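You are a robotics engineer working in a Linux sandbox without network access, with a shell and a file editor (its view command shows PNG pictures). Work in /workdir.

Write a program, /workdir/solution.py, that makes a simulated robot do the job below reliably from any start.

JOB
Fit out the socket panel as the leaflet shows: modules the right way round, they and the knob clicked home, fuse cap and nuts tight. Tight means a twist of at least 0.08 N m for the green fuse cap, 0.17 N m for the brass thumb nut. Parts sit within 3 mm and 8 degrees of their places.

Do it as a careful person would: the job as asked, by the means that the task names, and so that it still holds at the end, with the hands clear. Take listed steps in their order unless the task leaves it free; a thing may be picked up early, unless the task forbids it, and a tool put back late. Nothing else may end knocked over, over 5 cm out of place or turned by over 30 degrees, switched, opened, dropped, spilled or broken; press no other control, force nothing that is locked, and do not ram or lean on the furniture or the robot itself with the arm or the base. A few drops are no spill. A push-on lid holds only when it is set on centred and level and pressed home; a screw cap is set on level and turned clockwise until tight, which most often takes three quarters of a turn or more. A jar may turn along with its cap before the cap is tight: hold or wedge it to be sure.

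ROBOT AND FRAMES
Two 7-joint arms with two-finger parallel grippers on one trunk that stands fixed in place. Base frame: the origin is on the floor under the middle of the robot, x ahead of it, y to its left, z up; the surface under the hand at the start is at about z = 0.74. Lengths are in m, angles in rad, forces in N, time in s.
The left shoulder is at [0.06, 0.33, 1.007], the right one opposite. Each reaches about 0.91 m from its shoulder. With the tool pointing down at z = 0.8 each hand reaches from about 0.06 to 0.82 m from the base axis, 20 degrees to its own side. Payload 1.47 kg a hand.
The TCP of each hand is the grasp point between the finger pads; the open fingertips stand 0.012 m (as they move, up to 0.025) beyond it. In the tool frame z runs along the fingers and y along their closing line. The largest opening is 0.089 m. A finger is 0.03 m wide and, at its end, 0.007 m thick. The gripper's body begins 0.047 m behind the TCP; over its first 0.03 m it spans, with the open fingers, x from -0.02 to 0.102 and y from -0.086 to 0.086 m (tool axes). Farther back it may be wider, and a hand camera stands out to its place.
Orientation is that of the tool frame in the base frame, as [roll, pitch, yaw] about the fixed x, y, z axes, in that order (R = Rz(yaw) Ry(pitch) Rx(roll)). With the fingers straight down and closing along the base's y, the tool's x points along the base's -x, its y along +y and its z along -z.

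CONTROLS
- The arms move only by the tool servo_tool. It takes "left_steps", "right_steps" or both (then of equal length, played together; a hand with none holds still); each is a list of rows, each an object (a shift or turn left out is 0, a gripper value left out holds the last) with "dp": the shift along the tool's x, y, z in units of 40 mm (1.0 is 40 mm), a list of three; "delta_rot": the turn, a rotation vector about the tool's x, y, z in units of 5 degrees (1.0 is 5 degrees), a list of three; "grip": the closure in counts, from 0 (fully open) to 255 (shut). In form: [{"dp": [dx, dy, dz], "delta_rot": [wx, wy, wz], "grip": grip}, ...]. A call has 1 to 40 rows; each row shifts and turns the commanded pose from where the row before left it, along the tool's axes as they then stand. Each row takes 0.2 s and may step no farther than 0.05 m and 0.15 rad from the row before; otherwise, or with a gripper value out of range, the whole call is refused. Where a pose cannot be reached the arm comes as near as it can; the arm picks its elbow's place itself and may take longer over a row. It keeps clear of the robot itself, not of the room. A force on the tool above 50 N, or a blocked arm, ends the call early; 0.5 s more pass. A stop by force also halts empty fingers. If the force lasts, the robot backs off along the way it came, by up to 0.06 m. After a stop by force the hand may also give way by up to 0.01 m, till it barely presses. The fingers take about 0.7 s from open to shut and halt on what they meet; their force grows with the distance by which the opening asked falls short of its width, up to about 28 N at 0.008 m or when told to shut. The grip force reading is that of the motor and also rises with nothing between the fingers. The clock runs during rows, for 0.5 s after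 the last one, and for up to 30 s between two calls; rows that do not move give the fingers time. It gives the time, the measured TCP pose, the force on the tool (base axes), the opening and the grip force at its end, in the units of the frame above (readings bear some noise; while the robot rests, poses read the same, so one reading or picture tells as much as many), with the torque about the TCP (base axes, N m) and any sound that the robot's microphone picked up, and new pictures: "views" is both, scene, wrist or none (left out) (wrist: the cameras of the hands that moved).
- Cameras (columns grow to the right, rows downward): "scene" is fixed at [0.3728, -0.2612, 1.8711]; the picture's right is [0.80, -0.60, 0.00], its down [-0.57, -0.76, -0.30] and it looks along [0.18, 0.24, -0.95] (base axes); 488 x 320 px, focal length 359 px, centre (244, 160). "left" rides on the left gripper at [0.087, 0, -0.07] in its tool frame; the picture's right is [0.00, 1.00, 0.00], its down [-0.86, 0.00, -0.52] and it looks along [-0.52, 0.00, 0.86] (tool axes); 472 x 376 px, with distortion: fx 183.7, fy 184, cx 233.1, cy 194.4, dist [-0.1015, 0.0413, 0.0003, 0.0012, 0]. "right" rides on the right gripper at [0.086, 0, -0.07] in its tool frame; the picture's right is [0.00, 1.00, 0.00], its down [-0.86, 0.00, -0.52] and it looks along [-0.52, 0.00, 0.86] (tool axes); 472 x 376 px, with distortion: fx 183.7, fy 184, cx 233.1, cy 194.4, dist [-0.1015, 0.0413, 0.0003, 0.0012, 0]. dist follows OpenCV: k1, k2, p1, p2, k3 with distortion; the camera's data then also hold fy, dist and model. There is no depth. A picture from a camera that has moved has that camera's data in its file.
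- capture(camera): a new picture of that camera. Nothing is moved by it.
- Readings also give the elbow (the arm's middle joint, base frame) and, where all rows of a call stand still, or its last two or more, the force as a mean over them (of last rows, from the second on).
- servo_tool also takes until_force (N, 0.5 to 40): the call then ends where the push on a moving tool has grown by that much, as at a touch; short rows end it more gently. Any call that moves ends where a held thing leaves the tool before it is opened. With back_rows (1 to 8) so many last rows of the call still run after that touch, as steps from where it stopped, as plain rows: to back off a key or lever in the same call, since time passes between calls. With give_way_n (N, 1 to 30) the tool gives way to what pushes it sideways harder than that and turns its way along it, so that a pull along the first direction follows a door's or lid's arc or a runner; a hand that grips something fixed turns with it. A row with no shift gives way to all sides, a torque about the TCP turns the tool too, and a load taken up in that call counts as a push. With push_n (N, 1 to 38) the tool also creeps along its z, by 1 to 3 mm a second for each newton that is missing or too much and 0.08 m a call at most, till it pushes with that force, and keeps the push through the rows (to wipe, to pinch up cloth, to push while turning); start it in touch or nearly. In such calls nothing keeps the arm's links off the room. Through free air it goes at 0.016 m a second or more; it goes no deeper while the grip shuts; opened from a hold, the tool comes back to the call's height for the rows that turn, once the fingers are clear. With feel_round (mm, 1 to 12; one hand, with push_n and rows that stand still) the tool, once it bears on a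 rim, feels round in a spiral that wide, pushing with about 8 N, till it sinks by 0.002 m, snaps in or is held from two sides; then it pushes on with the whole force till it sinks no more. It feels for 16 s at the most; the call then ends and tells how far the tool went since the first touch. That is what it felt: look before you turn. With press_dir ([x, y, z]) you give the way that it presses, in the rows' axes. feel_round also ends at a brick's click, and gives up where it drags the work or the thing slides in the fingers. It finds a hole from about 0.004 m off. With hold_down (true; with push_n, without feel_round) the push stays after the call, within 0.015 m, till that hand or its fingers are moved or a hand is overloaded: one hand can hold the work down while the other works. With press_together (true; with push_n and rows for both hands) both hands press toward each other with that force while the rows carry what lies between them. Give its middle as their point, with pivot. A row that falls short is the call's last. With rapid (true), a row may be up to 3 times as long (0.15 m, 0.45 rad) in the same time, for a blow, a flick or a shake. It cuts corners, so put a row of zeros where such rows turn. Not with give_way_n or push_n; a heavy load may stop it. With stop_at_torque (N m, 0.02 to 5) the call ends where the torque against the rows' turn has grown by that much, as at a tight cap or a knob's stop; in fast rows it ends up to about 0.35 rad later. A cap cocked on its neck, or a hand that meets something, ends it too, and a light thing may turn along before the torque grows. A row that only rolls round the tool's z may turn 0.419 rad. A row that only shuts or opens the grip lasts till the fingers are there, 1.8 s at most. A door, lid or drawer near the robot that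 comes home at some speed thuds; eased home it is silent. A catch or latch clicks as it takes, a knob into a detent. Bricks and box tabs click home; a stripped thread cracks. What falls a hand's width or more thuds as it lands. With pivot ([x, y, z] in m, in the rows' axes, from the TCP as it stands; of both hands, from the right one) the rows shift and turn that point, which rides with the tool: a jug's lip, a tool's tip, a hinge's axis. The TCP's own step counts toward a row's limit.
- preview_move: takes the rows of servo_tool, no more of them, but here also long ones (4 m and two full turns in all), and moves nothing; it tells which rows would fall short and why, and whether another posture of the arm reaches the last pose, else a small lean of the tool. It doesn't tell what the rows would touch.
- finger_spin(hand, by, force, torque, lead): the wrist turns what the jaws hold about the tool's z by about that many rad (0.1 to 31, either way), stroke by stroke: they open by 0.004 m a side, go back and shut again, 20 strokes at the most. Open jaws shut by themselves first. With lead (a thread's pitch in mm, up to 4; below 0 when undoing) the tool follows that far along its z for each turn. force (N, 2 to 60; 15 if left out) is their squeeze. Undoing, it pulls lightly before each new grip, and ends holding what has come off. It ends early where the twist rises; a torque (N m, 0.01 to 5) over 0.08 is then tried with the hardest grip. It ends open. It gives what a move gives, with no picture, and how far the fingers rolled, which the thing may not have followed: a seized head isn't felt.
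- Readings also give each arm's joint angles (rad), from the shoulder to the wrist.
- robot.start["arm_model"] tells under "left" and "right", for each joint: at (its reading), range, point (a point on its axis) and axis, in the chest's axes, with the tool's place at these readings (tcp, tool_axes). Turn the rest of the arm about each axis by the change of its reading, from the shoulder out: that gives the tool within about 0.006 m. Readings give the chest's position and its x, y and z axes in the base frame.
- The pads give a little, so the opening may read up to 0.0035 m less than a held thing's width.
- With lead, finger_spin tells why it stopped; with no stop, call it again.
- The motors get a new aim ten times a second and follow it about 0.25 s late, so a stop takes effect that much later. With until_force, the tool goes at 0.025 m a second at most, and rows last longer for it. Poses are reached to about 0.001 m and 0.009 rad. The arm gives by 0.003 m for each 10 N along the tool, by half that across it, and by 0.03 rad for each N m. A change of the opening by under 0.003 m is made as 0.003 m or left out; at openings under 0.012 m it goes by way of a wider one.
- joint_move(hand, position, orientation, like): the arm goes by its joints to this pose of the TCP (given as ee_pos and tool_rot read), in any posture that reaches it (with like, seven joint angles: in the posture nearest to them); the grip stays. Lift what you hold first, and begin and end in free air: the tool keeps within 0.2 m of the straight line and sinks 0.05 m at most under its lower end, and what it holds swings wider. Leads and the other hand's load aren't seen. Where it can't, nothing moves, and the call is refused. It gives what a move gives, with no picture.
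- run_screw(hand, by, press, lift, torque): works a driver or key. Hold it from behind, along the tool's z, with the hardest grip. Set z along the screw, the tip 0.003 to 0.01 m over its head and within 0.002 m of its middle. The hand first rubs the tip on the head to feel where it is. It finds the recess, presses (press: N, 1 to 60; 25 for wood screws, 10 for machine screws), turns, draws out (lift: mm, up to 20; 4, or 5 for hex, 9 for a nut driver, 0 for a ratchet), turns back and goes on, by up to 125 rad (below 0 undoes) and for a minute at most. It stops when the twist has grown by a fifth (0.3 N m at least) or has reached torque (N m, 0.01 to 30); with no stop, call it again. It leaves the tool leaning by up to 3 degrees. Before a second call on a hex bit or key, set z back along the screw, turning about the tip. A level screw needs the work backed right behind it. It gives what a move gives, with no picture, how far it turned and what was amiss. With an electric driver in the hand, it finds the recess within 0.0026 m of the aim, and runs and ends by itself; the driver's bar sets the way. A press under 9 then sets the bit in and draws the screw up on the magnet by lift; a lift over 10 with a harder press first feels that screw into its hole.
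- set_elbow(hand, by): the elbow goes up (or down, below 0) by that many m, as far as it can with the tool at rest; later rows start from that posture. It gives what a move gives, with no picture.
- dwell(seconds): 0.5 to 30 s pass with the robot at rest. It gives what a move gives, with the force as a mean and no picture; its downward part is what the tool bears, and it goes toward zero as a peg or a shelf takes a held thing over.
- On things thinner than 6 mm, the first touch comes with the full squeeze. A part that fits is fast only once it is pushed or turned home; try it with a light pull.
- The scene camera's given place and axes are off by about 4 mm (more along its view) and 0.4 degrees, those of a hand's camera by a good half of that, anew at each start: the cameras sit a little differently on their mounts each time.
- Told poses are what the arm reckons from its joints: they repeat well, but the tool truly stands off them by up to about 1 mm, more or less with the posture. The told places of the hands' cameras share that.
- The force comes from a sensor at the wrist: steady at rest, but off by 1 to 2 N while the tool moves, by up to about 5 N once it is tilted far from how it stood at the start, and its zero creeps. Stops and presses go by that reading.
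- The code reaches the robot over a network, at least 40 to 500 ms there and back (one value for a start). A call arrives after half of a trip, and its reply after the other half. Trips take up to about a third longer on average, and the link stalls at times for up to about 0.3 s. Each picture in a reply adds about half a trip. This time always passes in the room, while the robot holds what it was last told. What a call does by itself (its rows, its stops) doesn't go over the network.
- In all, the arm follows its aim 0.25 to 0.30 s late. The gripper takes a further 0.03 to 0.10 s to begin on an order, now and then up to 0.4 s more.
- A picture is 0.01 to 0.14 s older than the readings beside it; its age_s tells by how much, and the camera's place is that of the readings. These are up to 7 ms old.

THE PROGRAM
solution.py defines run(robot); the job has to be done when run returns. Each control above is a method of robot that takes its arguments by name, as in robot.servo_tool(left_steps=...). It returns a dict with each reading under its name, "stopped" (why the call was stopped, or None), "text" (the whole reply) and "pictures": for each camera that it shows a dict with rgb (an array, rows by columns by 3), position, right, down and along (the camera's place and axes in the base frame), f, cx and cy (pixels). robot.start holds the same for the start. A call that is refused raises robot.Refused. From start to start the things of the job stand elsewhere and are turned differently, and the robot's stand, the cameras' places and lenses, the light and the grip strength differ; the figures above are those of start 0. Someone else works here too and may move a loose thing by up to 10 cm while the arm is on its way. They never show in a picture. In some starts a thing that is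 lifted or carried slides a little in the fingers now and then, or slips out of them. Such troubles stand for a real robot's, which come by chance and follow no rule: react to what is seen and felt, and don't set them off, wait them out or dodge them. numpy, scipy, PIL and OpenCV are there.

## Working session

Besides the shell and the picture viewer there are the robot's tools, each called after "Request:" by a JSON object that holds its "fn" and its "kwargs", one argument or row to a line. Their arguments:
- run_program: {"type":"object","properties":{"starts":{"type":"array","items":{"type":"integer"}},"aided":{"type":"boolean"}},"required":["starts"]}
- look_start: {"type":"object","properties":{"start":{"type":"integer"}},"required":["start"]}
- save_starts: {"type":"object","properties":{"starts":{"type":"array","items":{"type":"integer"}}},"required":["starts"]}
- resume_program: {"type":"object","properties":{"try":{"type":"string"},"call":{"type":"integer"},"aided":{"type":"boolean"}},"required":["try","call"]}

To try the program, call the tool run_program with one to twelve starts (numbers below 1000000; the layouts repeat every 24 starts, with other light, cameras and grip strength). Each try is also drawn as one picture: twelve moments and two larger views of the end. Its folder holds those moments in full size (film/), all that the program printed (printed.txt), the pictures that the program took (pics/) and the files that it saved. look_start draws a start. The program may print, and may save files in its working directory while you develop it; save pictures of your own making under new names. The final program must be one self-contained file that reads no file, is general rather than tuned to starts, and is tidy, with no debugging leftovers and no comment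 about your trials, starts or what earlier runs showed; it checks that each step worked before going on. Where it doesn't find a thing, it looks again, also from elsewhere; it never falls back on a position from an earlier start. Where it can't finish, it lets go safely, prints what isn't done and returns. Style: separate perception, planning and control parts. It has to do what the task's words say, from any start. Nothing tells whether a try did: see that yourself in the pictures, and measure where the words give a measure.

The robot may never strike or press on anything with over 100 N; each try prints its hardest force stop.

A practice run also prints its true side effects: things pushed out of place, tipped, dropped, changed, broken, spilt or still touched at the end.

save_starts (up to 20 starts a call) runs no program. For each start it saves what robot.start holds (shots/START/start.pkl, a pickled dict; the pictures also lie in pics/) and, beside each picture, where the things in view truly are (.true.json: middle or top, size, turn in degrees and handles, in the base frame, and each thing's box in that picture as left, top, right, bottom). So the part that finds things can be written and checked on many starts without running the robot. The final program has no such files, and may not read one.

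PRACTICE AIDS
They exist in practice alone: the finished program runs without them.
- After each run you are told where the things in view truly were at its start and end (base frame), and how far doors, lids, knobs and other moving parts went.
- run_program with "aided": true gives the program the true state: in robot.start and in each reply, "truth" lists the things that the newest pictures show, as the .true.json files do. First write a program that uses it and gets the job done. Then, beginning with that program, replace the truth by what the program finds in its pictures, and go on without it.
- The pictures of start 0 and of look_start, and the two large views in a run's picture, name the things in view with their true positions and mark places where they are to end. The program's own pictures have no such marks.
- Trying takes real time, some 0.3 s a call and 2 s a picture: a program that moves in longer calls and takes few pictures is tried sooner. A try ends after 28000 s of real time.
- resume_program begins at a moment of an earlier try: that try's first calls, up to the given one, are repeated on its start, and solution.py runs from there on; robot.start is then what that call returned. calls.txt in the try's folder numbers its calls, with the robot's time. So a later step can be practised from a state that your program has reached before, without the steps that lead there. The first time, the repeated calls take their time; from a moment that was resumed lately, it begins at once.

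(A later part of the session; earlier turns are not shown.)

View /workdir/v/a.png

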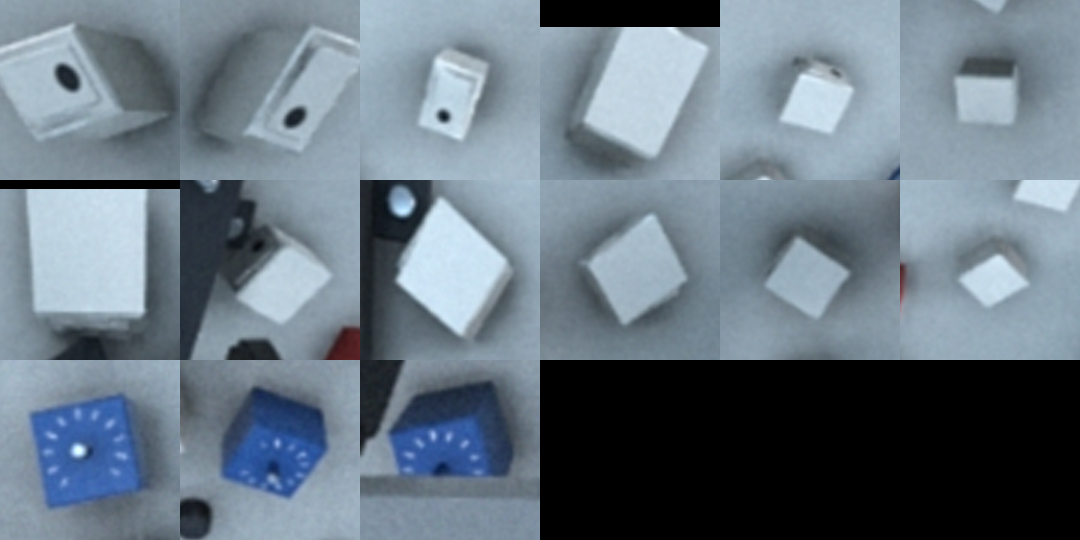

